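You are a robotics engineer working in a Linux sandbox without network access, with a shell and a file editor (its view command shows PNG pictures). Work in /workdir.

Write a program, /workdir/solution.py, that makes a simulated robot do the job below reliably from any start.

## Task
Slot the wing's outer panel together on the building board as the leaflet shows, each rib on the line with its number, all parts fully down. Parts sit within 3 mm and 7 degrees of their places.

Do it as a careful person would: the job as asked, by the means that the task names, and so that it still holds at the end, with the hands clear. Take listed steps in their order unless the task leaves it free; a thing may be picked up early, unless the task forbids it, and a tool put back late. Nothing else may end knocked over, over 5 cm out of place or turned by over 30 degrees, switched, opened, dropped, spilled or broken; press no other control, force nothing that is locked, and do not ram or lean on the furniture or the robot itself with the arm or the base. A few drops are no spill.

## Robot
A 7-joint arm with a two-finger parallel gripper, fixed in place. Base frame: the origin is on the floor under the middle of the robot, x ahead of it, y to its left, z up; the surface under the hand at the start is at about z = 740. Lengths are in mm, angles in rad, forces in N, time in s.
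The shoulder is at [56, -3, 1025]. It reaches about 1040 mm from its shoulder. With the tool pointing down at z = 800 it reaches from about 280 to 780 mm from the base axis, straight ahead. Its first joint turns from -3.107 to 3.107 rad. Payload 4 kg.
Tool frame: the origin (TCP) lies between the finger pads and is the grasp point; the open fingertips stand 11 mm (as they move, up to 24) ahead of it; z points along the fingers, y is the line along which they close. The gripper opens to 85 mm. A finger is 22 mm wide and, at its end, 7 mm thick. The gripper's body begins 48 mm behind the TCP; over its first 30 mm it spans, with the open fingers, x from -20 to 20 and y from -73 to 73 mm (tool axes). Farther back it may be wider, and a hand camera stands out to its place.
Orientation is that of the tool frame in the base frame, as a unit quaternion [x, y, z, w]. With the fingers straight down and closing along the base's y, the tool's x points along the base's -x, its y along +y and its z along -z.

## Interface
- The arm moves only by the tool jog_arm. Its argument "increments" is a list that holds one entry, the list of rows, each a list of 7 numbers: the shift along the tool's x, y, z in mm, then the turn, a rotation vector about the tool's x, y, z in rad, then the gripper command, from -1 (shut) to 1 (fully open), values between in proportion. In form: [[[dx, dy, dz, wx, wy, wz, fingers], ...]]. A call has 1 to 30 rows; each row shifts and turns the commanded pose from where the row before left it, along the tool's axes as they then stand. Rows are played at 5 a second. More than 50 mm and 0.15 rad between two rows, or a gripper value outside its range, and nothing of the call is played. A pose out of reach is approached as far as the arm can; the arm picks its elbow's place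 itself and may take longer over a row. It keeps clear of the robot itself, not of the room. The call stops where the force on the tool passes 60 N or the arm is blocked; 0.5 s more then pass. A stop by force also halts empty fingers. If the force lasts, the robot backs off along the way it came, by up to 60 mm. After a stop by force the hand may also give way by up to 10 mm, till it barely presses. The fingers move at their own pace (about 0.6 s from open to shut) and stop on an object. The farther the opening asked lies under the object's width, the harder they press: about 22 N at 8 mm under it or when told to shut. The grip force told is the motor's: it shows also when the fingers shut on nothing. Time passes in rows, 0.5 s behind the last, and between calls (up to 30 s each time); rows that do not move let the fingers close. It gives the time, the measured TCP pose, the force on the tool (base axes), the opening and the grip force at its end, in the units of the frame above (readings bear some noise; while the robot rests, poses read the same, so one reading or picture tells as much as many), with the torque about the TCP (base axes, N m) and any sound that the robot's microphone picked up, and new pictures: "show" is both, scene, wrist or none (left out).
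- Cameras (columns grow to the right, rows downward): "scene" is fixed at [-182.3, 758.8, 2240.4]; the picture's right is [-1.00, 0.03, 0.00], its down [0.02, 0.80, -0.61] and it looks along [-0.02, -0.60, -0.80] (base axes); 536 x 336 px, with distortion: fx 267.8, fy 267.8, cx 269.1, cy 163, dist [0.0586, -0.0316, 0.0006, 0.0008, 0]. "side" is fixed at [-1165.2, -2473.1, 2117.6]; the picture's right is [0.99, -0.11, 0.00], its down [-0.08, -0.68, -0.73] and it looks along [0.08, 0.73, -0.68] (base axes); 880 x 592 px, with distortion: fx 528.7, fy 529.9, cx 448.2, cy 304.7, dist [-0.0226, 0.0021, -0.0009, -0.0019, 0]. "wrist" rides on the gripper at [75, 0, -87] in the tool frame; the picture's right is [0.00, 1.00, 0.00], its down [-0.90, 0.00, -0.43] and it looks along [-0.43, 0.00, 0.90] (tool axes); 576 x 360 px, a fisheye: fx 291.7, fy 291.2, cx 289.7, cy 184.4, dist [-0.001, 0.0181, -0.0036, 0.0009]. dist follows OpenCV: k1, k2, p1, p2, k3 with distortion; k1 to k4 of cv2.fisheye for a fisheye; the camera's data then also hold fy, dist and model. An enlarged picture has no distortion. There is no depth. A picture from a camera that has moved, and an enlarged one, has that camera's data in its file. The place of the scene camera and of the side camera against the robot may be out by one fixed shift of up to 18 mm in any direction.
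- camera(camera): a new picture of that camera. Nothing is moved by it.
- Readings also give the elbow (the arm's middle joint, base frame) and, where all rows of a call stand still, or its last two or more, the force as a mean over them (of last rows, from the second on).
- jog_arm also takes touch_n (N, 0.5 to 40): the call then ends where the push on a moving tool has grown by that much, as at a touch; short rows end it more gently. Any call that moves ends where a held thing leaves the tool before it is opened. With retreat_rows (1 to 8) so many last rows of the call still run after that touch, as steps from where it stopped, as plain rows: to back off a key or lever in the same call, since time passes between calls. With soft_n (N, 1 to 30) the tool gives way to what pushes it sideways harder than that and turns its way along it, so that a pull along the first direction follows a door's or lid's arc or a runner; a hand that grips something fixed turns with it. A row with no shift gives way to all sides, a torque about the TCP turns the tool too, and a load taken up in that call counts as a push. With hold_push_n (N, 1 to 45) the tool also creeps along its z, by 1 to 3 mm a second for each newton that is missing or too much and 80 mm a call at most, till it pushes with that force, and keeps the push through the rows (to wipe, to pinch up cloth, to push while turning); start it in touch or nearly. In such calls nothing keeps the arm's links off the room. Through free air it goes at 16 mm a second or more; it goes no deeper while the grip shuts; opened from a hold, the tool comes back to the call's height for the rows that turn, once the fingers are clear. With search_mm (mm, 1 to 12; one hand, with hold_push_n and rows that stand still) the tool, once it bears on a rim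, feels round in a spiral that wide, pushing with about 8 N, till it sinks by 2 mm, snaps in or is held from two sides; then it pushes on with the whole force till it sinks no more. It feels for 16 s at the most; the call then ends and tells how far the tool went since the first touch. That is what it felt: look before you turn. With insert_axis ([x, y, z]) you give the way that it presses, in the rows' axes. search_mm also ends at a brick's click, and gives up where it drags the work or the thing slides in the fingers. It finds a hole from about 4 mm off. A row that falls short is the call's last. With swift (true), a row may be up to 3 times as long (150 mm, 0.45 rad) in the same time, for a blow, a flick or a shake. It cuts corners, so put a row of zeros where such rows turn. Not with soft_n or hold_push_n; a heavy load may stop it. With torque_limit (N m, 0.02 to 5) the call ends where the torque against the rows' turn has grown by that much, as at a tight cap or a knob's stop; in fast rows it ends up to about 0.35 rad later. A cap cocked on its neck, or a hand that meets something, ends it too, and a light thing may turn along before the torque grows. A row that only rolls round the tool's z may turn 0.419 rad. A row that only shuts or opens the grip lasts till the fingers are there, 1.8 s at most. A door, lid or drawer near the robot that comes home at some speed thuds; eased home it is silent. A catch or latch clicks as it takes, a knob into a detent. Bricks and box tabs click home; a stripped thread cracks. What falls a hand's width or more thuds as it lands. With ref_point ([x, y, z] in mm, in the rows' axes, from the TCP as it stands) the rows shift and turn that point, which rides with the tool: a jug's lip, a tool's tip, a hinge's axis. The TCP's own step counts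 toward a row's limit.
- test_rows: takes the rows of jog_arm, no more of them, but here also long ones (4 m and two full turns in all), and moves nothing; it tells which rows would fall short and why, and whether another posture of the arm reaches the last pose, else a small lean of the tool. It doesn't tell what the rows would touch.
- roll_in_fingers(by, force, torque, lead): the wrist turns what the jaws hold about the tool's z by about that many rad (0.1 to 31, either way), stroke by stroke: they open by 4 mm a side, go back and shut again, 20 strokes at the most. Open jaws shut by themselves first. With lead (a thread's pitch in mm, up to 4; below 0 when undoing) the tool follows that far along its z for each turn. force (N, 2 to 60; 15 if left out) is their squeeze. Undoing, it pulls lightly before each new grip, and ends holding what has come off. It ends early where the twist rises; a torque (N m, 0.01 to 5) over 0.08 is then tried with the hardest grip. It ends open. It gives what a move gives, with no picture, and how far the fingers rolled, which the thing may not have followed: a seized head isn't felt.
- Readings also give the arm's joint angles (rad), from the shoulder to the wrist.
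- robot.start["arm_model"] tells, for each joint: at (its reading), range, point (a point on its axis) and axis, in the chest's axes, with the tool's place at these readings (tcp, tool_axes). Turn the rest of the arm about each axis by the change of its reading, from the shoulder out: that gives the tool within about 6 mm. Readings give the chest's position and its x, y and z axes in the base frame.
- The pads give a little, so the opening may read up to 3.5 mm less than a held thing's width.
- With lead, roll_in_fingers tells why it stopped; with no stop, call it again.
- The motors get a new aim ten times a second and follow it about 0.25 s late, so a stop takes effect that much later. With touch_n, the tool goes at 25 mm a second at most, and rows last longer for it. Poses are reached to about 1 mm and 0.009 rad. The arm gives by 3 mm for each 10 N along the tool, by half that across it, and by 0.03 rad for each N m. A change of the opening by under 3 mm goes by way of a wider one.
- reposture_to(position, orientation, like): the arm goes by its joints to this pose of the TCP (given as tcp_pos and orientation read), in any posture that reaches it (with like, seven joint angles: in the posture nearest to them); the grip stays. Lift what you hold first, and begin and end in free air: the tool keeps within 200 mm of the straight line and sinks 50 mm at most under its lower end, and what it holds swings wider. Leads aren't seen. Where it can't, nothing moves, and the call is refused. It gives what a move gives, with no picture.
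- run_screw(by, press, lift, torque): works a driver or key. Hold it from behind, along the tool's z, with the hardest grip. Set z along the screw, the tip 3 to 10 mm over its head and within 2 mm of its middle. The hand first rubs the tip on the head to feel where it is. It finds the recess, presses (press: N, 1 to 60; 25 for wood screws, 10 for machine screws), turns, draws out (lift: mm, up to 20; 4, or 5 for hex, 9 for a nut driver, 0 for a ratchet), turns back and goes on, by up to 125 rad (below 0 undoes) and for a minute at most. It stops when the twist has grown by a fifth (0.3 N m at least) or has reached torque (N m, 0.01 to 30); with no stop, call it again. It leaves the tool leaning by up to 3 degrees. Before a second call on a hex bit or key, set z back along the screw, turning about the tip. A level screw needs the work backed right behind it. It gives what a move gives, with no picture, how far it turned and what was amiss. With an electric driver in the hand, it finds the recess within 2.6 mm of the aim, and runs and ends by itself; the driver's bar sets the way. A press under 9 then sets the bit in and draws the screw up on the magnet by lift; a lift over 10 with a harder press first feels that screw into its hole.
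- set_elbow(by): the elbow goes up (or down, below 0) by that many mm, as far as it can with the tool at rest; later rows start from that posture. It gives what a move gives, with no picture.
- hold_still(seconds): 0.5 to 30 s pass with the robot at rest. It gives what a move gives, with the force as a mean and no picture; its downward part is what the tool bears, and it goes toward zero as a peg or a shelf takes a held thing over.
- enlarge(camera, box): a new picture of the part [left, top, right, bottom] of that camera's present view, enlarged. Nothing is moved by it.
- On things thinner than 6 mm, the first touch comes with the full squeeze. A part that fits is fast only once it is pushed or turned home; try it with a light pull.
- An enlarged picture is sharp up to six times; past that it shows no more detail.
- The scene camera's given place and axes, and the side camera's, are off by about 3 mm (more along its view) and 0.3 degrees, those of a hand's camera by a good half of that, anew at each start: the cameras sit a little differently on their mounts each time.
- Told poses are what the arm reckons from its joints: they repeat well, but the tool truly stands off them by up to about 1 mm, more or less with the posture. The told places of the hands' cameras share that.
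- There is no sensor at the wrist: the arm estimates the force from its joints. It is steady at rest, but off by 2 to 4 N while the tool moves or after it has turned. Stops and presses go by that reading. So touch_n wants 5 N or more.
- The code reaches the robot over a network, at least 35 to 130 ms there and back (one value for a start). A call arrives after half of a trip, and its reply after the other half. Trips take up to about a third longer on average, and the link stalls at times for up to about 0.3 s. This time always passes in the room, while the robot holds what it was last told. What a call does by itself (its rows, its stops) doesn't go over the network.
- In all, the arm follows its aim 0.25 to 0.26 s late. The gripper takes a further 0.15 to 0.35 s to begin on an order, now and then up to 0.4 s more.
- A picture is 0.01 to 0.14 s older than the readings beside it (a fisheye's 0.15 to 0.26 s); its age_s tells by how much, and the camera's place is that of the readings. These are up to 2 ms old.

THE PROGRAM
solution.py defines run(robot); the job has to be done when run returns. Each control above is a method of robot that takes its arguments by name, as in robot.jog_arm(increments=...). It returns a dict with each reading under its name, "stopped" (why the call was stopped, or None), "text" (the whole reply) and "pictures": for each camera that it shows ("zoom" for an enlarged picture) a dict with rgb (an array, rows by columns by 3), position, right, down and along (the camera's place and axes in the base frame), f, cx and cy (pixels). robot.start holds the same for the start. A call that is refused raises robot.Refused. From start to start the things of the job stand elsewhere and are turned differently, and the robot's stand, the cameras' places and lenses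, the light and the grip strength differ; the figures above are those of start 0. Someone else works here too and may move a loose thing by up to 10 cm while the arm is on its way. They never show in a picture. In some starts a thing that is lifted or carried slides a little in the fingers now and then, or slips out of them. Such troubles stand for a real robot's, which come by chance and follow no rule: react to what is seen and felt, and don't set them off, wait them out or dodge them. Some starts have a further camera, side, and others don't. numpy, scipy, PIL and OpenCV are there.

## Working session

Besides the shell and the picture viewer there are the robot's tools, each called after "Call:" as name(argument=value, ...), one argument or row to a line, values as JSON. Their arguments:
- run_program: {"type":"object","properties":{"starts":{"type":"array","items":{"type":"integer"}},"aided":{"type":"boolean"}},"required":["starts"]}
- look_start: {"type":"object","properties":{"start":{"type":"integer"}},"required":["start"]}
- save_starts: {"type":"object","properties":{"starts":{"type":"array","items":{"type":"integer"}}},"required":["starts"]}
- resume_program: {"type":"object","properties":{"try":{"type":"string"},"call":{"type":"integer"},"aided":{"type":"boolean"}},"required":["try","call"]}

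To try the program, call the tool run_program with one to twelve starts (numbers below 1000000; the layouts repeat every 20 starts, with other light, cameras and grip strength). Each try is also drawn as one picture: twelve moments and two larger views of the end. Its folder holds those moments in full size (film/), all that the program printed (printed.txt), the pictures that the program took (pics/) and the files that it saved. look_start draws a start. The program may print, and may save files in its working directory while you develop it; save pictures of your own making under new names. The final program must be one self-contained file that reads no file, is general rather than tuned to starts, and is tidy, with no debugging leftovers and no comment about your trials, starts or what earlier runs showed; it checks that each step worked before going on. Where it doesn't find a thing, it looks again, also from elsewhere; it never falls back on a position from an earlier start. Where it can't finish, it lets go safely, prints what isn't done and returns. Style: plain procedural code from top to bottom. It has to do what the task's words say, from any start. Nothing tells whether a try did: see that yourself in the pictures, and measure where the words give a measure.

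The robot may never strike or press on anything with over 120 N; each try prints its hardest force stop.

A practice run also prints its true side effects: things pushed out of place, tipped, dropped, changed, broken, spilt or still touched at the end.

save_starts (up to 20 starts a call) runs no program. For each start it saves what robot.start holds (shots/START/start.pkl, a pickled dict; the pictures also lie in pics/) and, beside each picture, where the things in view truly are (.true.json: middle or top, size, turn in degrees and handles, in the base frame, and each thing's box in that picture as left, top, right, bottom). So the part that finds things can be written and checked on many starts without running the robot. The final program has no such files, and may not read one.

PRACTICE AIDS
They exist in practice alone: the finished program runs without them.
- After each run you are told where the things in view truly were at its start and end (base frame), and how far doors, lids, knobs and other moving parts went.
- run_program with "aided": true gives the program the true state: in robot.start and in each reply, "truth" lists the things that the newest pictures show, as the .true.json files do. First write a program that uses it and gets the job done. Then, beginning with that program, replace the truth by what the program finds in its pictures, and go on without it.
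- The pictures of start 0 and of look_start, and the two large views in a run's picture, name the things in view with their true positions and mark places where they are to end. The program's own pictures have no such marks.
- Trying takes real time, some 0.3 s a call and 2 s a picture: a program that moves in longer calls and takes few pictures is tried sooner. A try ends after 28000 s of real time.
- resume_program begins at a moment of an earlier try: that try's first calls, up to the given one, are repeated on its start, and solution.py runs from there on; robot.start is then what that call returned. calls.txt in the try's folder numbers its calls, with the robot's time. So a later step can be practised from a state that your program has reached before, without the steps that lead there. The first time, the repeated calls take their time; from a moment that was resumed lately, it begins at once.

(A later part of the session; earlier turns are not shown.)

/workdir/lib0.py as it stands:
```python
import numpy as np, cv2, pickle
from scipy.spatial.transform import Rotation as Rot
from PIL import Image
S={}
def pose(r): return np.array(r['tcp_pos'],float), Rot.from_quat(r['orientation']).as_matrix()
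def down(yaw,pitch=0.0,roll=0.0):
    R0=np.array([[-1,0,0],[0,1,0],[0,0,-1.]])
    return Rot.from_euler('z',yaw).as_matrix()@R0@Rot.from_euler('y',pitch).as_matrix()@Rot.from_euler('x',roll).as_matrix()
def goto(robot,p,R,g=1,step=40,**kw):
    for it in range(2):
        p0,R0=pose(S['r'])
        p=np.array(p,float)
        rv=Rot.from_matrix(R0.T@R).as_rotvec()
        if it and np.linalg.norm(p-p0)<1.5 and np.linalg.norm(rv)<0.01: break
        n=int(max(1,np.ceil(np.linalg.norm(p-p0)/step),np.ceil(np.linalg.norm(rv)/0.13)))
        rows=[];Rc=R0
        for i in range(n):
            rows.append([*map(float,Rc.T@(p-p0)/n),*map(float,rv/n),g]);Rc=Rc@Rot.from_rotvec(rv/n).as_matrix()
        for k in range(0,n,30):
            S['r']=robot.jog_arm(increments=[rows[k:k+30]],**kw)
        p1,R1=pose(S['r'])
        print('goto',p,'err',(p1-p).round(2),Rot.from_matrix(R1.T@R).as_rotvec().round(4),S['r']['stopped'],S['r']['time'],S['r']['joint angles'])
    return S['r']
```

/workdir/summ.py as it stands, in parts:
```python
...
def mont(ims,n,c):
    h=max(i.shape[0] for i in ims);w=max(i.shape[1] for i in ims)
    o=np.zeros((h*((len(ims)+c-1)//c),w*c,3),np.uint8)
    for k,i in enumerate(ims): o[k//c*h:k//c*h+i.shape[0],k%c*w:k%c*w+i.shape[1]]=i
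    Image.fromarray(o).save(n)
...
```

Call:
run_program(
  starts=[0],
  aided=true,
)

```text
start 0: the program ran to its end; ended at 8 s after 10 calls; force stops 0; side effects: none; picture: runs/002_start0/film.png
truly, at the start (base frame, mm): main spar middle [301.0, 111.0, 761.0], turned -90.0 degrees; thin spar cap middle [323.0, 111.0, 754.0], turned -90.0 degrees; leading edge middle [346.0, 111.0, 758.0], turned -90.0 degrees; rear spar middle [370.0, 111.0, 758.0], turned -90.0 degrees; trailing edge middle [398.0, 112.0, 757.0], turned -90.0 degrees; top spar middle [425.0, 112.0, 755.0], turned -90.0 degrees; wing rib middle [535.0, -215.0, 761.0], turned -79.0 degrees; wing rib middle [536.0, -244.0, 761.0], turned -79.0 degrees; wing rib middle [549.0, -270.0, 761.0], turned -79.0 degrees; wing rib middle [549.0, -298.0, 761.0], turned -79.0 degrees; wing rib middle [550.0, -326.0, 761.0], turned -79.0 degrees; wing rib middle [563.0, -352.0, 761.0], turned -79.0 degrees; wing rib middle [564.0, -381.0, 761.0], turned -79.0 degrees; wing rib middle [574.0, -407.0, 761.0], turned -79.0 degrees; wing rib middle [572.0, -436.0, 761.0], turned -79.0 degrees; wing rib middle [582.0, -463.0, 761.0], turned -79.0 degrees
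truly, at the end (base frame, mm): main spar middle [301.0, 111.0, 761.0], turned -90.0 degrees; thin spar cap middle [323.0, 111.0, 754.0], turned -90.0 degrees; leading edge middle [346.0, 111.0, 758.0], turned -90.0 degrees; rear spar middle [370.0, 111.0, 758.0], turned -90.0 degrees; trailing edge middle [398.0, 112.0, 757.0], turned -90.0 degrees; top spar middle [425.0, 112.0, 755.0], turned -90.0 degrees; wing rib middle [535.0, -215.0, 761.0], turned -79.0 degrees; wing rib middle [536.0, -244.0, 761.0], turned -79.0 degrees; wing rib middle [549.0, -270.0, 761.0], turned -79.0 degrees; wing rib middle [549.0, -298.0, 761.0], turned -79.0 degrees; wing rib middle [550.0, -326.0, 761.0], turned -79.0 degrees; wing rib middle [563.0, -352.0, 761.0], turned -79.0 degrees; wing rib middle [564.0, -381.0, 761.0], turned -79.0 degrees; wing rib middle [574.0, -407.0, 761.0], turned -79.0 degrees; wing rib middle [572.0, -436.0, 761.0], turned -79.0 degrees; wing rib middle [582.0, -463.0, 761.0], turned -79.0 degrees
goto [ 450. -200. 1050.] err [-0.1 -0.4 -0.1] [-0.002  0.004  0.004] None 2.6 [-0.415, 0.312, 0.087, 1.47, -0.028, 1.358, -2.635]
goto [ 560.   30. 1060.] err [ 0.6 -1.1  0.5] [-0.001  -0.0023 -0.0059] None 4.9 [0.515, 0.236, 0.569, 1.634, -0.161, 0.963, -3.061]
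taken
{'position': array([ 459.5,   29.5, 1116.9]), 'right': array([0.006 , 1.    , 0.0018]), 'down': array([ 0.7004, -0.0055,  0.7137]), 'along': array([ 0.7137, -0.003 , -0.7005]), 'f': 291.7, 'cx': 289.7, 'cy': 184.4, 'fy': 291.2, 'dist': array([-0.001 ,  0.0181, -0.0036,  0.0009]), 'model': 'fisheye', 'age_s': 0.241}
1.47 times; it has an f, cx and cy of its own
{'position': array([ 459.4,   29.3, 1116.8]), 'right': array([0.0057, 1.    , 0.002 ]), 'down': array([ 0.7005, -0.0054,  0.7136]), 'along': array([ 0.7136, -0.0028, -0.7005]), 'f': 428.5, 'cx': 287.1, 'cy': 317.5, 'age_s': 0.225, 'rgb': (576, 576, 3)}
goto [540. 111. 950.] err [ 0.   0.1 -0.3] [-0.002 -0.002 -0.002] None 7.4 [0.623, 0.567, 0.644, 1.503, -0.353, 1.194, -3.067]
time: 7.4
tcp_pos: [540.0, 111.1, 949.7]
orientation: [0.001, 1.0, -0.001, -0.001]
contact_force: [0.5, 0.2, 2.1]
torque: [0.05, -0.1, -0.02]
finger_gap: 85.1
grip_force: 0.0
joint angles: [0.623, 0.567, 0.644, 1.503, -0.353, 1.194, -3.067]
elbow: [250.0, 128.1, 1378.1]
joints allow a turn about the tool's z of: [0.524, -6.283]
chest position: [-0.0, 0.1, 1024.8]
chest axes: [[1.0, 0.0, 0.0], [0.0, 1.0, 0.0], [0.0, 0.0, 1.0]]
```

```bash
cd /workdir; ls -R runs | head -80; cat runs/002_start0/calls.txt
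```

```text
runs:
002_start0

runs/002_start0:
calls.txt
film
film.png
pics
printed.txt
solution.py

runs/002_start0/film:
00_0s.png
01_0s.png
02_0s.png
03_5s.png
04_5s.png
05_5s.png
06_5s.png
07_5s.png
08_5s.png
09_8s.png
10_8s.png
11_8s.png

runs/002_start0/pics:
000_scene.json
000_scene.png
000_side.json
000_side.png
000_wrist.json
000_wrist.png
003_wrist.json
003_wrist.png
005_zoom.json
005_zoom.png
006_zoom.json
006_zoom.png
007_zoom.json
007_zoom.png
008_zoom.json
008_zoom.png
009_zoom.json
009_zoom.png
011_wrist.json
011_wrist.png
1 2.6 s jog_arm
2 4.9 s jog_arm
3 5.0 s camera
4 5.2 s enlarge
5 5.3 s enlarge
6 5.5 s enlarge
7 5.7 s enlarge
8 5.8 s enlarge
9 7.4 s jog_arm
10 7.6 s camera
```

View /workdir/runs/002_start0/film.png

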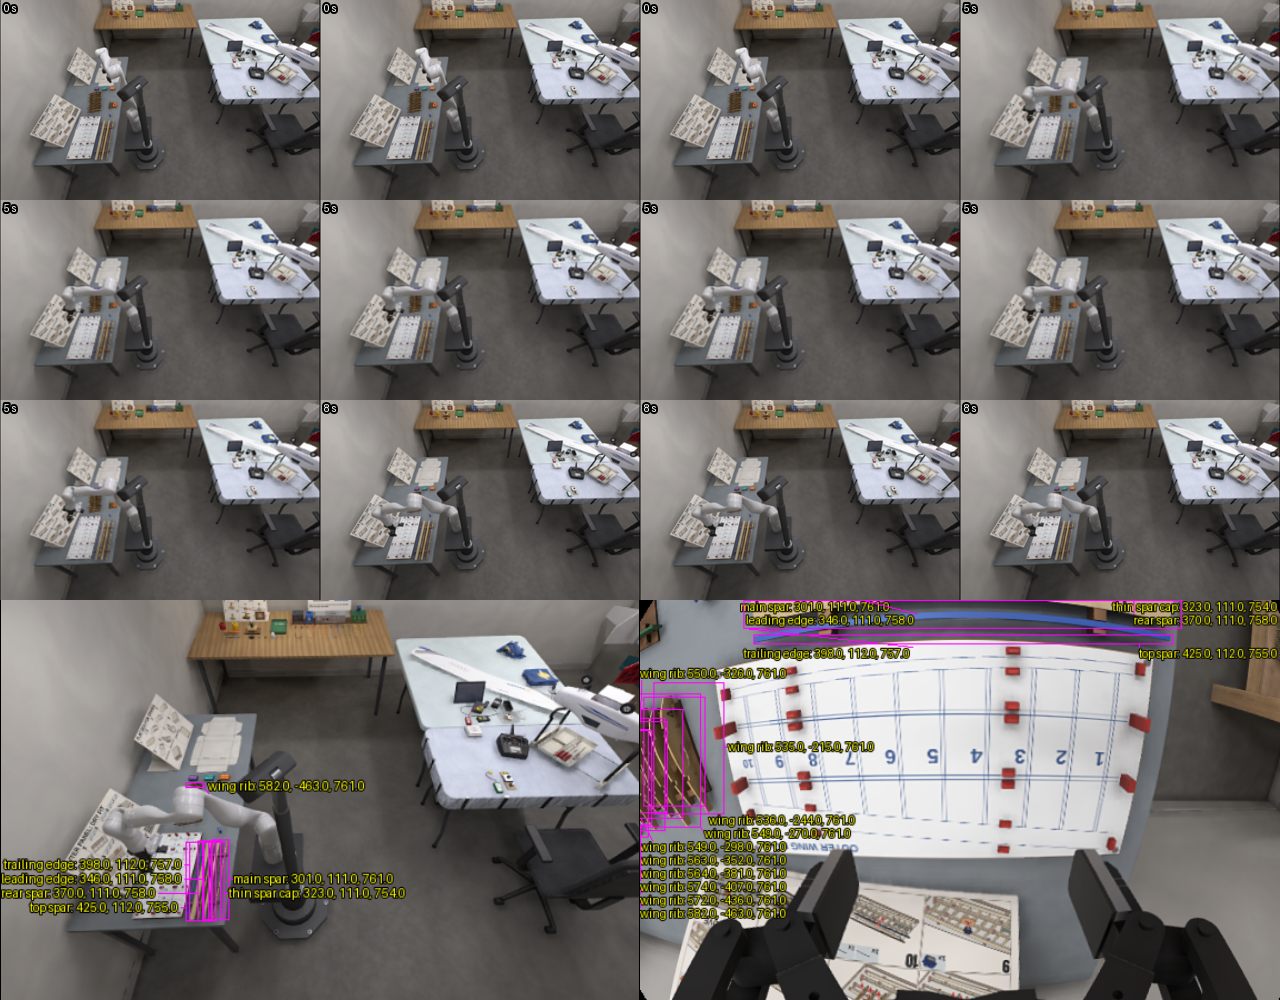

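```bash
cd /workdir; cat > mont.py <<'E'
import sys,numpy as np
from PIL import Image
# usage: mont.py out cols rot scale files...
out=sys.argv[1];c=int(sys.argv[2]);rot=int(sys.argv[3]);sc=float(sys.argv[4])
ims=[Image.open(f).convert('RGB') for f in sys.argv[5:]]
ims=[i.rotate(rot,expand=True) for i in ims]
ims=[np.array(i.resize((int(i.width*sc),int(i.height*sc)),Image.LANCZOS)) for i in ims]
h=max(i.shape[0] for i in ims);w=max(i.shape[1] for i in ims)
o=np.zeros((h*((len(ims)+c-1)//c),w*c,3),np.uint8)
for k,i in enumerate(ims): o[k//c*h:k//c*h+i.shape[0],k%c*w:k%c*w+i.shape[1]]=i
Image.fromarray(o).save(out)
E
python3 mont.py pics/a.png 3 180 1 runs/002_start0/pics/00[5-9]_zoom.png runs/002_start0/pics/003_wrist.png; cat runs/002_start0/pics/00[5-9]_zoom.json
```

```text
{"position": [459.4, 29.3, 1116.8], "right": [0.0057, 1.0, 0.002], "down": [0.7005, -0.0054, 0.7136], "along": [0.7136, -0.0028, -0.7005], "f": 428.5, "cx": 287.1, "cy": 317.5, "age_s": 0.225}{"position": [459.3, 29.2, 1116.7], "right": [0.0057, 1.0, 0.0021], "down": [0.7005, -0.0055, 0.7136], "along": [0.7136, -0.0027, -0.7005], "f": 833.4, "cx": 544.5, "cy": 491.3, "age_s": 0.253}{"position": [459.3, 29.1, 1116.8], "right": [0.0057, 1.0, 0.0022], "down": [0.7005, -0.0055, 0.7136], "along": [0.7137, -0.0026, -0.7005], "f": 832.9, "cx": 29.2, "cy": 491.3, "age_s": 0.237}{"position": [459.3, 29.1, 1116.8], "right": [0.0056, 1.0, 0.0022], "down": [0.7005, -0.0055, 0.7137], "along": [0.7137, -0.0025, -0.7005], "f": 842.1, "cx": 544.6, "cy": 113.4, "age_s": 0.231}{"position": [459.3, 29.1, 1116.8], "right": [0.0056, 1.0, 0.0023], "down": [0.7004, -0.0055, 0.7137], "along": [0.7137, -0.0025, -0.7005], "f": 840.4, "cx": 29.4, "cy": 113.6, "age_s": 0.235}
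```

View /workdir/pics/a.png

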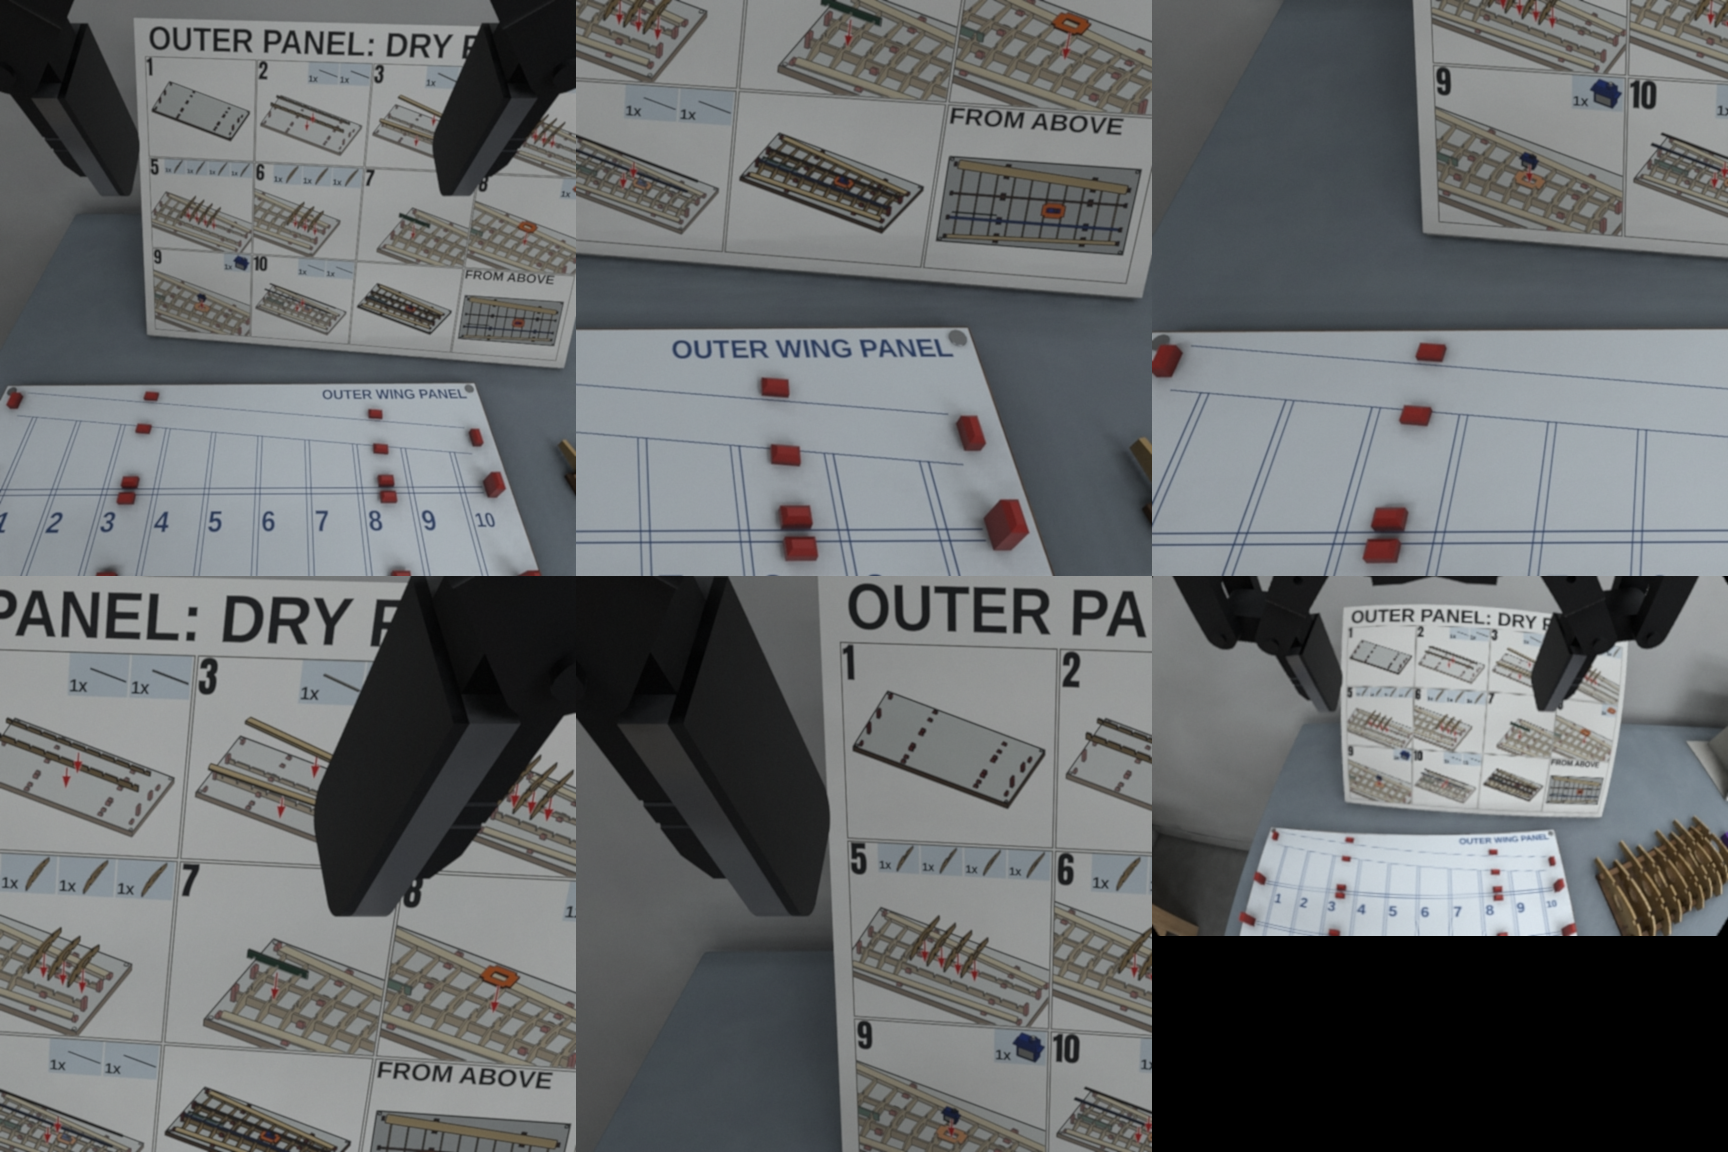

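```bash
cd /workdir; cat >> lib0.py <<'E'
def wcam(robot):
    p,R=pose(S['r']); p0,R0=pose(robot.start); c=robot.start['pictures']['wrist']
    T=R@R0.T
    return p+T@(c['position']-p0), np.array([T@c[k] for k in('right','down','along')])
def fish(robot,P):
    c=robot.start['pictures']['wrist']; o,A=wcam(robot)
    q=(np.atleast_2d(P)-o)@A.T
    rr=np.hypot(q[:,0],q[:,1]); th=np.arctan2(rr,q[:,2]); k=c['dist']
    td=th*(1+k[0]*th**2+k[1]*th**4+k[2]*th**6+k[3]*th**8)
    return np.c_[c['cx']+c['f']*td*q[:,0]/rr,c['cy']+c['fy']*td*q[:,1]/rr]
def zoomat(robot,P,half):
    u,v=fish(robot,P)[0]
    b=[int(max(0,u-half)),int(max(0,v-half)),int(min(576,u+half)),int(min(360,v+half))]
    r=robot.enlarge(camera='wrist',box=b)
    return r
def aim(robot,P,dist,yaw,pitch=0.0,roll=0.0,off=0.0,g=1):
    R=down(yaw,pitch,roll)
    a=np.arctan2(.43,.9)-off
    d=R@np.array([-np.sin(a),0,np.cos(a)])
    goto(robot,np.array(P)-dist*d-R@np.array([75,0,-87.]),R,g)
E
cat lib0.py > solution.py; cat >> solution.py <<'E'
def run(robot):
    S['r']=robot.start
    print([t['name'] for t in robot.start['truth']])
    goto(robot,[450,-200,1050],down(0))
    goto(robot,[640,-30,1060],down(0.0,-0.62))
    r=robot.camera(camera='wrist')
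    print(r.get('truth'))
    for y in (30,110,190):
        for x in (130,205,280,355):
            robot.enlarge(camera='wrist',box=[x,y,x+100,y+100])
    goto(robot,[450,-200,1050],down(0.8))
    aim(robot,[352,-250,750],200,1.57)
    r=robot.camera(camera='wrist');print(r.get('truth'))
    r=zoomat(robot,[352,-250,750],90);print(r.get('truth'))
    aim(robot,[352,-250,750],200,0)
    r=zoomat(robot,[352,-250,750],90);print(r.get('truth'))
    aim(robot,[385,-150,750],200,0.5)
    r=zoomat(robot,[385,-150,750],60);print(r.get('truth'))
    aim(robot,[545,-250,760],220,1.76)
    r=robot.camera(camera='wrist')
    r=zoomat(robot,[545,-250,760],120)
    aim(robot,[575,-440,760],220,1.76,-0.4)
    r=robot.camera(camera='wrist')
    r=zoomat(robot,[575,-440,760],120)
E
```

```text
(no output)
```

Call:
run_program(
  starts=[0],
  aided=true,
)

```text
start 0: the program ran to its end; ended at 25 s after 32 calls; force stops 0; side effects: none; picture: runs/003_start0/film.png
truly, at the start (base frame, mm): main spar middle [301.0, 111.0, 761.0], turned -90.0 degrees; thin spar cap middle [323.0, 111.0, 754.0], turned -90.0 degrees; leading edge middle [346.0, 111.0, 758.0], turned -90.0 degrees; rear spar middle [370.0, 111.0, 758.0], turned -90.0 degrees; trailing edge middle [398.0, 112.0, 757.0], turned -90.0 degrees; top spar middle [425.0, 112.0, 755.0], turned -90.0 degrees; wing rib middle [535.0, -215.0, 761.0], turned -79.0 degrees; wing rib middle [536.0, -244.0, 761.0], turned -79.0 degrees; wing rib middle [549.0, -270.0, 761.0], turned -79.0 degrees; wing rib middle [549.0, -298.0, 761.0], turned -79.0 degrees; wing rib middle [550.0, -326.0, 761.0], turned -79.0 degrees; wing rib middle [563.0, -352.0, 761.0], turned -79.0 degrees; wing rib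 middle [564.0, -381.0, 761.0], turned -79.0 degrees; wing rib middle [574.0, -407.0, 761.0], turned -79.0 degrees; wing rib middle [572.0, -436.0, 761.0], turned -79.0 degrees; wing rib middle [582.0, -463.0, 761.0], turned -79.0 degrees
truly, at the end (base frame, mm): main spar middle [301.0, 111.0, 761.0], turned -90.0 degrees; thin spar cap middle [323.0, 111.0, 754.0], turned -90.0 degrees; leading edge middle [346.0, 111.0, 758.0], turned -90.0 degrees; rear spar middle [370.0, 111.0, 758.0], turned -90.0 degrees; trailing edge middle [398.0, 112.0, 757.0], turned -90.0 degrees; top spar middle [425.0, 112.0, 755.0], turned -90.0 degrees; wing rib middle [535.0, -215.0, 761.0], turned -79.0 degrees; wing rib middle [536.0, -244.0, 761.0], turned -79.0 degrees; wing rib middle [549.0, -270.0, 761.0], turned -79.0 degrees; wing rib middle [549.0, -298.0, 761.0], turned -79.0 degrees; wing rib middle [550.0, -326.0, 761.0], turned -79.0 degrees; wing rib middle [563.0, -352.0, 761.0], turned -79.0 degrees; wing rib middle [564.0, -381.0, 761.0], turned -79.0 degrees; wing rib middle [574.0, -407.0, 761.0], turned -79.0 degrees; wing rib middle [572.0, -436.0, 761.0], turned -79.0 degrees; wing rib middle [582.0, -463.0, 761.0], turned -79.0 degrees
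 'yaw': -90.0, 'tilt': 0, 'foot_top_z': [752.0, 757.0]}, {'name': 'leading edge', 'centre': [346.0, 111.0, 758.0], 'size': [391.0, 10.0, 13.0], 'yaw': -90.0, 'tilt': 0, 'foot_top_z': [752.0, 765.0]}, {'name': 'rear spar', 'centre': [370.0, 111.0, 758.0], 'size': [392.0, 4.0, 12.0], 'yaw': -90.0, 'tilt': 0, 'foot_top_z': [752.0, 764.0]}, {'name': 'trailing edge', 'centre': [398.0, 112.0, 757.0], 'size': [391.0, 22.0, 10.0], 'yaw': -90.0, 'tilt': 0, 'foot_top_z': [752.0, 761.0]}, {'name': 'top spar', 'centre': [425.0, 112.0, 755.0], 'size': [392.0, 6.0, 6.0], 'yaw': -90.0, 'tilt': 0, 'foot_top_z': [752.0, 758.0]}, {'name': 'wing rib', 'centre': [535.0, -215.0, 761.0], 'size': [3.0, 150.0, 29.0], 'yaw': -79.0, 'tilt': 0, 'foot_top_z': [746.0, 775.0]}, {'name': 'wing rib', 'centre': [536.0, -244.0, 761.0], 'size': [3.0, 130.0, 29.0], 'yaw': -79.0, 'tilt': 0, 'foot_top_z': [746.0, 775.0]}, {'name': 'wing rib', 'centre': [549.0, -270.0, 761.0], 'size': [3.0, 165.0, 29.0], 'yaw': -79.0, 'tilt': 0, 'foot_top_z': [746.0, 775.0]}, {'name': 'wing rib', 'centre': [549.0, -298.0, 761.0], 'size': [3.0, 140.0, 29.0], 'yaw': -79.0, 'tilt': 0, 'foot_top_z': [746.0, 775.0]}, {'name': 'wing rib', 'centre': [550.0, -326.0, 761.0], 'size': [3.0, 120.0, 29.0], 'yaw': -79.0, 'tilt': 0, 'foot_top_z': [746.0, 775.0]}, {'name': 'wing rib', 'centre': [563.0, -352.0, 761.0], 'size': [3.0, 156.0, 29.0], 'yaw': -79.0, 'tilt': 0, 'foot_top_z': [746.0, 775.0]}, {'name': 'wing rib', 'centre': [564.0, -381.0, 761.0], 'size': [3.0, 136.0, 29.0], 'yaw': -79.0, 'tilt': 0, 'foot_top_z': [746.0, 775.0]}, {'name': 'wing rib', 'centre': [574.0, -407.0, 761.0], 'size': [3.0, 160.0, 29.0], 'yaw': -79.0, 'tilt': 0, 'foot_top_z': [746.0, 775.0]}, {'name': 'wing rib', 'centre': [572.0, -436.0, 761.0], 'size': [3.0,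 126.0, 29.0], 'yaw': -79.0, 'tilt': 0, 'foot_top_z': [746.0, 775.0]}, {'name': 'wing rib', 'centre': [582.0, -463.0, 761.0], 'size': [3.0, 146.0, 29.0], 'yaw': -79.0, 'tilt': 0, 'foot_top_z': [746.0, 775.0]}]
goto [ 548.7318501  -269.48805981  871.50683949] err [ 0.07 -0.71 -0.01] [ 0.0028  0.0003 -0.0023] None 21.2 [-0.616, 0.756, -0.201, 1.333, 0.157, 1.068, -0.991]
goto [ 586.60408614 -500.59759066  854.97770067] err [-14.1   82.3    5.72] [-0.0059 -0.1456 -0.001 ] None 23.6 [-0.761, 1.374, -0.223, 0.038, 0.058, 1.93, -0.672]
goto [ 586.60408614 -500.59759066  854.97770067] err [-14.7   81.5    4.82] [-0.0059 -0.1456 -0.001 ] None 24.5 [-0.761, 1.377, -0.223, 0.031, 0.059, 1.936, -0.67]
```

```bash
cd /workdir; grep goto runs/003_start0/printed.txt; grep -o "'name': '[a-z ]*'" runs/003_start0/printed.txt | sort | uniq -c; ls runs/003_start0/pics/*.png; f=($(ls runs/003_start0/pics/*zoom.png)); python3 mont.py pics/a.png 4 180 0.85 $(printf '%s\n' ${f[@]:0:12} | tac); python3 mont.py pics/b.png 3 180 1 ${f[@]:12}
```

```text
goto [ 450. -200. 1050.] err [-0.3  0.1 -0.3] [-0.002  0.002  0.004] None 2.0 [-0.414, 0.312, 0.087, 1.47, -0.026, 1.358, -2.637]
goto [ 640.  -30. 1060.] err [ 0.8 -2.   0.5] [-0.0012  0.0001 -0.0038] None 4.8 [-0.11, 0.269, -0.035, 1.689, -0.066, 0.567, -3.023]
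goto [ 640.  -30. 1060.] err [ 0.   0.8 -0.1] [-0.0012  0.0001 -0.0038] None 6.4 [-0.068, 0.265, 0.01, 1.693, -0.086, 0.567, -3.011]
goto [ 450. -200. 1050.] err [ 0.5 -1.4  0.7] [0.0018 0.0008 0.0037] None 10.6 [-0.532, 0.323, -0.073, 1.456, 0.023, 1.367, -1.88]
goto [ 450. -200. 1050.] err [ 0.9 -0.1 -0.7] [ 0.0016 -0.0037  0.003 ] None 11.4 [-0.527, 0.323, -0.073, 1.457, 0.026, 1.365, -1.887]
goto [ 351.9910651  -261.22013885  843.46076317] err [-0.29  0.62 -0.16] [-0.0014  0.0014  0.0008] None 13.3 [-0.867, 0.49, -0.182, 1.979, 0.129, 0.682, -0.963]
goto [ 340.7798576  -250.          843.46076317] err [0.62 0.7  0.24] [-0.002  0.    -0.004] None 16.8 [-0.52, 0.459, 0.278, 2.044, -0.195, 0.663, -2.22]
goto [ 375.15339868 -155.37922282  843.46076317] err [-0.55  0.18  0.24] [0.    0.    0.003] None 18.4 [-0.372, 0.414, 0.119, 2.115, -0.082, 0.616, -2.093]
goto [ 548.7318501  -269.48805981  871.50683949] err [ 0.07 -0.71 -0.01] [ 0.0028  0.0003 -0.0023] None 21.2 [-0.616, 0.756, -0.201, 1.333, 0.157, 1.068, -0.991]
goto [ 586.60408614 -500.59759066  854.97770067] err [-14.1   82.3    5.72] [-0.0059 -0.1456 -0.001 ] None 23.6 [-0.761, 1.374, -0.223, 0.038, 0.058, 1.93, -0.672]
goto [ 586.60408614 -500.59759066  854.97770067] err [-14.7   81.5    4.82] [-0.0059 -0.1456 -0.001 ] None 24.5 [-0.761, 1.377, -0.223, 0.031, 0.059, 1.936, -0.67]
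      5 'name': 'leading edge'
      5 'name': 'main spar'
      5 'name': 'rear spar'
      5 'name': 'thin spar cap'
      5 'name': 'top spar'
      5 'name': 'trailing edge'
     50 'name': 'wing rib'
runs/003_start0/pics/000_scene.png
runs/003_start0/pics/000_side.png
runs/003_start0/pics/000_wrist.png
runs/003_start0/pics/005_wrist.png
runs/003_start0/pics/006_zoom.png
runs/003_start0/pics/007_zoom.png
runs/003_start0/pics/008_zoom.png
runs/003_start0/pics/009_zoom.png
runs/003_start0/pics/010_zoom.png
runs/003_start0/pics/011_zoom.png
runs/003_start0/pics/012_zoom.png
runs/003_start0/pics/013_zoom.png
runs/003_start0/pics/014_zoom.png
runs/003_start0/pics/015_zoom.png
runs/003_start0/pics/016_zoom.png
runs/003_start0/pics/017_zoom.png
runs/003_start0/pics/022_wrist.png
runs/003_start0/pics/023_zoom.png
runs/003_start0/pics/026_zoom.png
runs/003_start0/pics/028_zoom.png
runs/003_start0/pics/030_wrist.png
runs/003_start0/pics/031_zoom.png
runs/003_start0/pics/035_wrist.png
runs/003_start0/pics/036_zoom.png
```

View /workdir/pics/a.png

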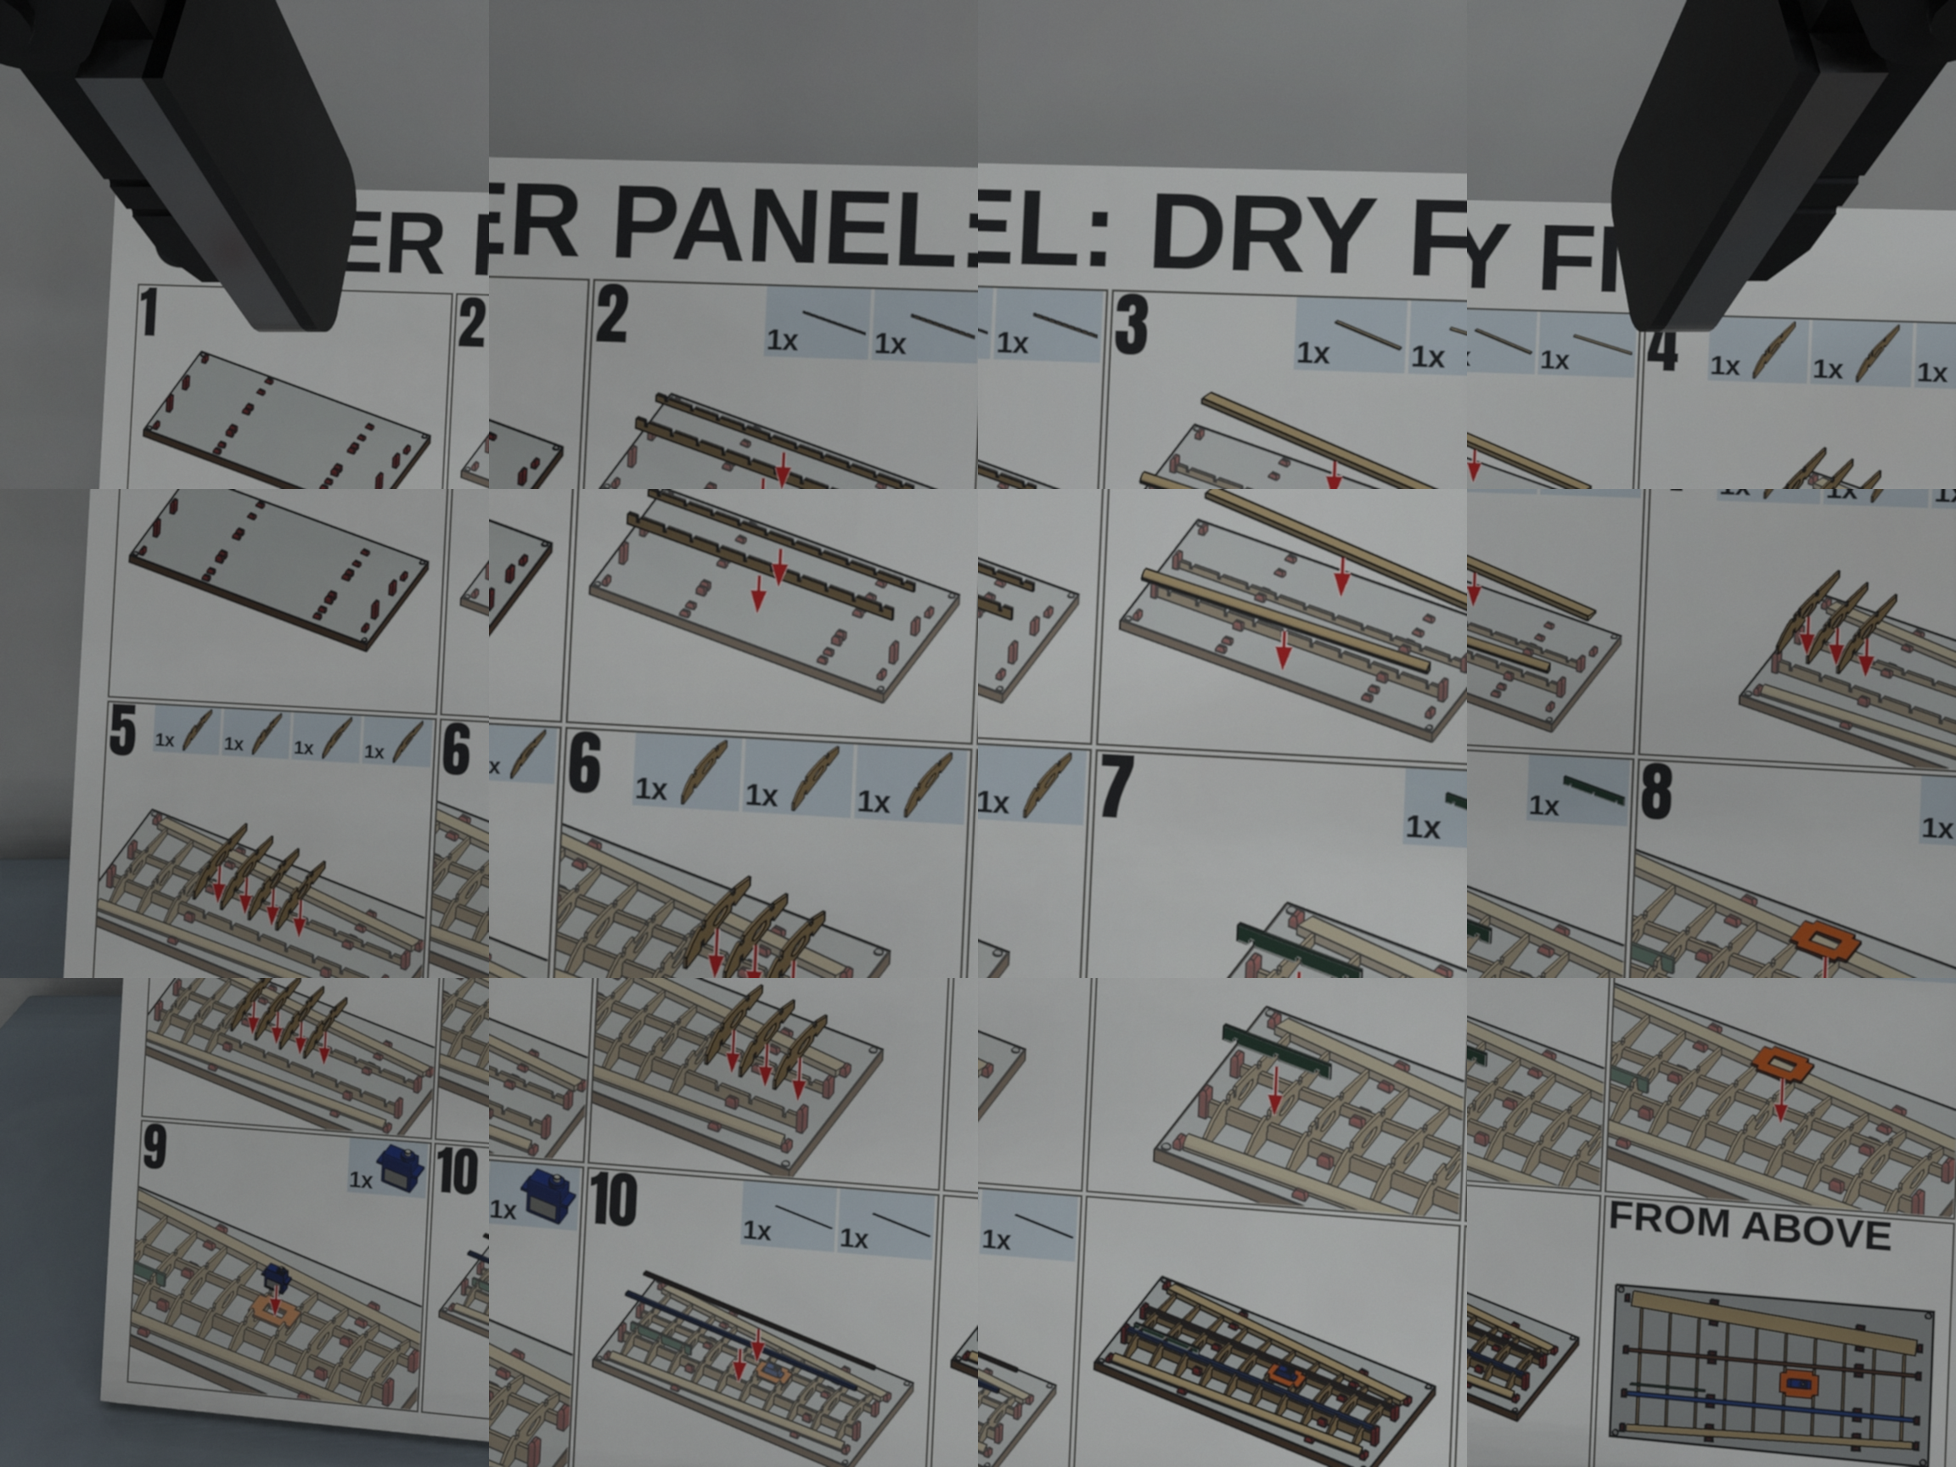

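View /workdir/pics/b.png

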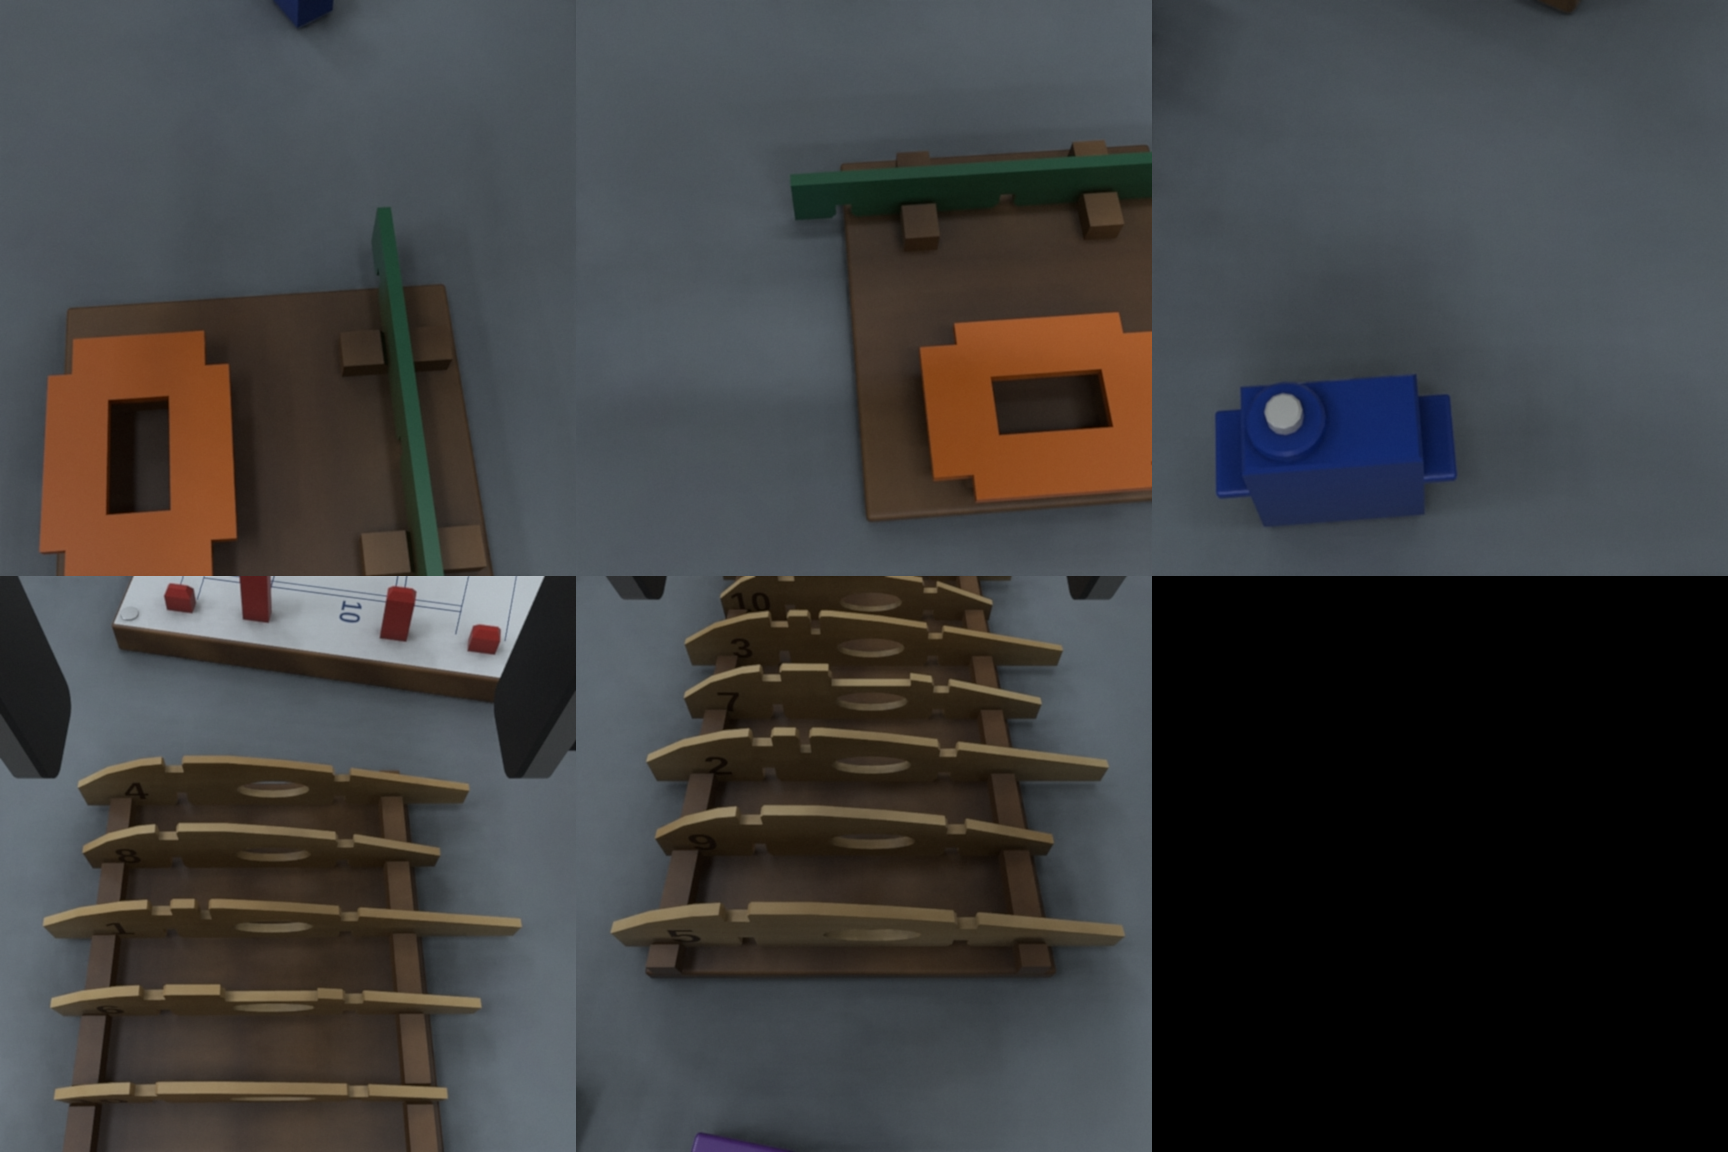

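```bash
cd /workdir; cat lib0.py > solution.py; cat >> solution.py <<'E'
def J(robot,rows,tag='',**kw):
    r=robot.jog_arm(increments=[rows],**kw); S['r']=r
    print(tag,r['time'],r['tcp_pos'],r['orientation'],r['contact_force'],r['finger_gap'],r['grip_force'],r['stopped'])
    return r
def run(robot):
    S['r']=robot.start
    goto(robot,[450,-100,1000],down(1.57))
    goto(robot,[550,110,900],down(3.1416))
    print(S['r'].keys())
    Z=[0,0,0,0,0,0,1]
    for i in range(4): J(robot,[Z],'zero')
    for i in range(2):
        r=robot.hold_still(seconds=1);print('hold',r['tcp_pos'],r['orientation'],r['contact_force'])
    for ax in range(3):
        for i in range(5):
            z=list(Z);z[ax]=0.3;J(robot,[z],'small%d'%ax)
        for i in range(5):
            z=list(Z);z[ax]=-0.3;J(robot,[z],'-small%d'%ax)
    for i in range(5):
        z=list(Z);z[5]=0.004;J(robot,[z],'rz')
    for i in range(5):
        z=list(Z);z[5]=-0.004;J(robot,[z],'-rz')
    for i in range(3):
        J(robot,[[0,0,10,0,0,0,1]]*3,'down');J(robot,[Z],'zero');J(robot,[Z]*4,'zero4')
        J(robot,[[0,0,-10,0,0,0,1]]*3,'up');J(robot,[Z],'zero');J(robot,[Z]*4,'zero4')
    J(robot,[[0,0,10,0,0,0,1]]*3+[Z]*5,'down+5')
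    J(robot,[[0,0,-10,0,0,0,1]]*3+[Z]*5,'up+5')
    J(robot,[[0,0,3,0,0,0,1]]*10,'touch',touch_n=6)
    J(robot,[[0,0,-10,0,0,0,1]]*3+[Z]*5,'up+5')
    for g in (0.5,0,-0.5,-0.6,-0.7,-0.8,-0.9,-1):
        J(robot,[[0,0,0,0,0,0,g]],'grip %g'%g)
        if g in (0,-0.7,-1): robot.enlarge(camera='wrist',box=[190,160,390,360])
    r=robot.enlarge(camera='wrist',box=[0,0,576,360]);print(r['text'],{k:(v if k!='rgb' else v.shape) for k,v in r['pictures']['zoom'].items()},r.keys())
    r=robot.enlarge(camera='wrist',box=[110,0,470,360]);print(r['text'],{k:(v if k!='rgb' else v.shape) for k,v in r['pictures']['zoom'].items()})
    r=robot.enlarge(camera='wrist',box=[250,0,330,360]);print(r['text'],{k:(v if k!='rgb' else v.shape) for k,v in r['pictures']['zoom'].items()})
    robot.camera(camera='wrist')
    print(robot.test_rows(increments=[[[300,0,0,0,0,0,1]]]))
E
```

```text
(no output)
```

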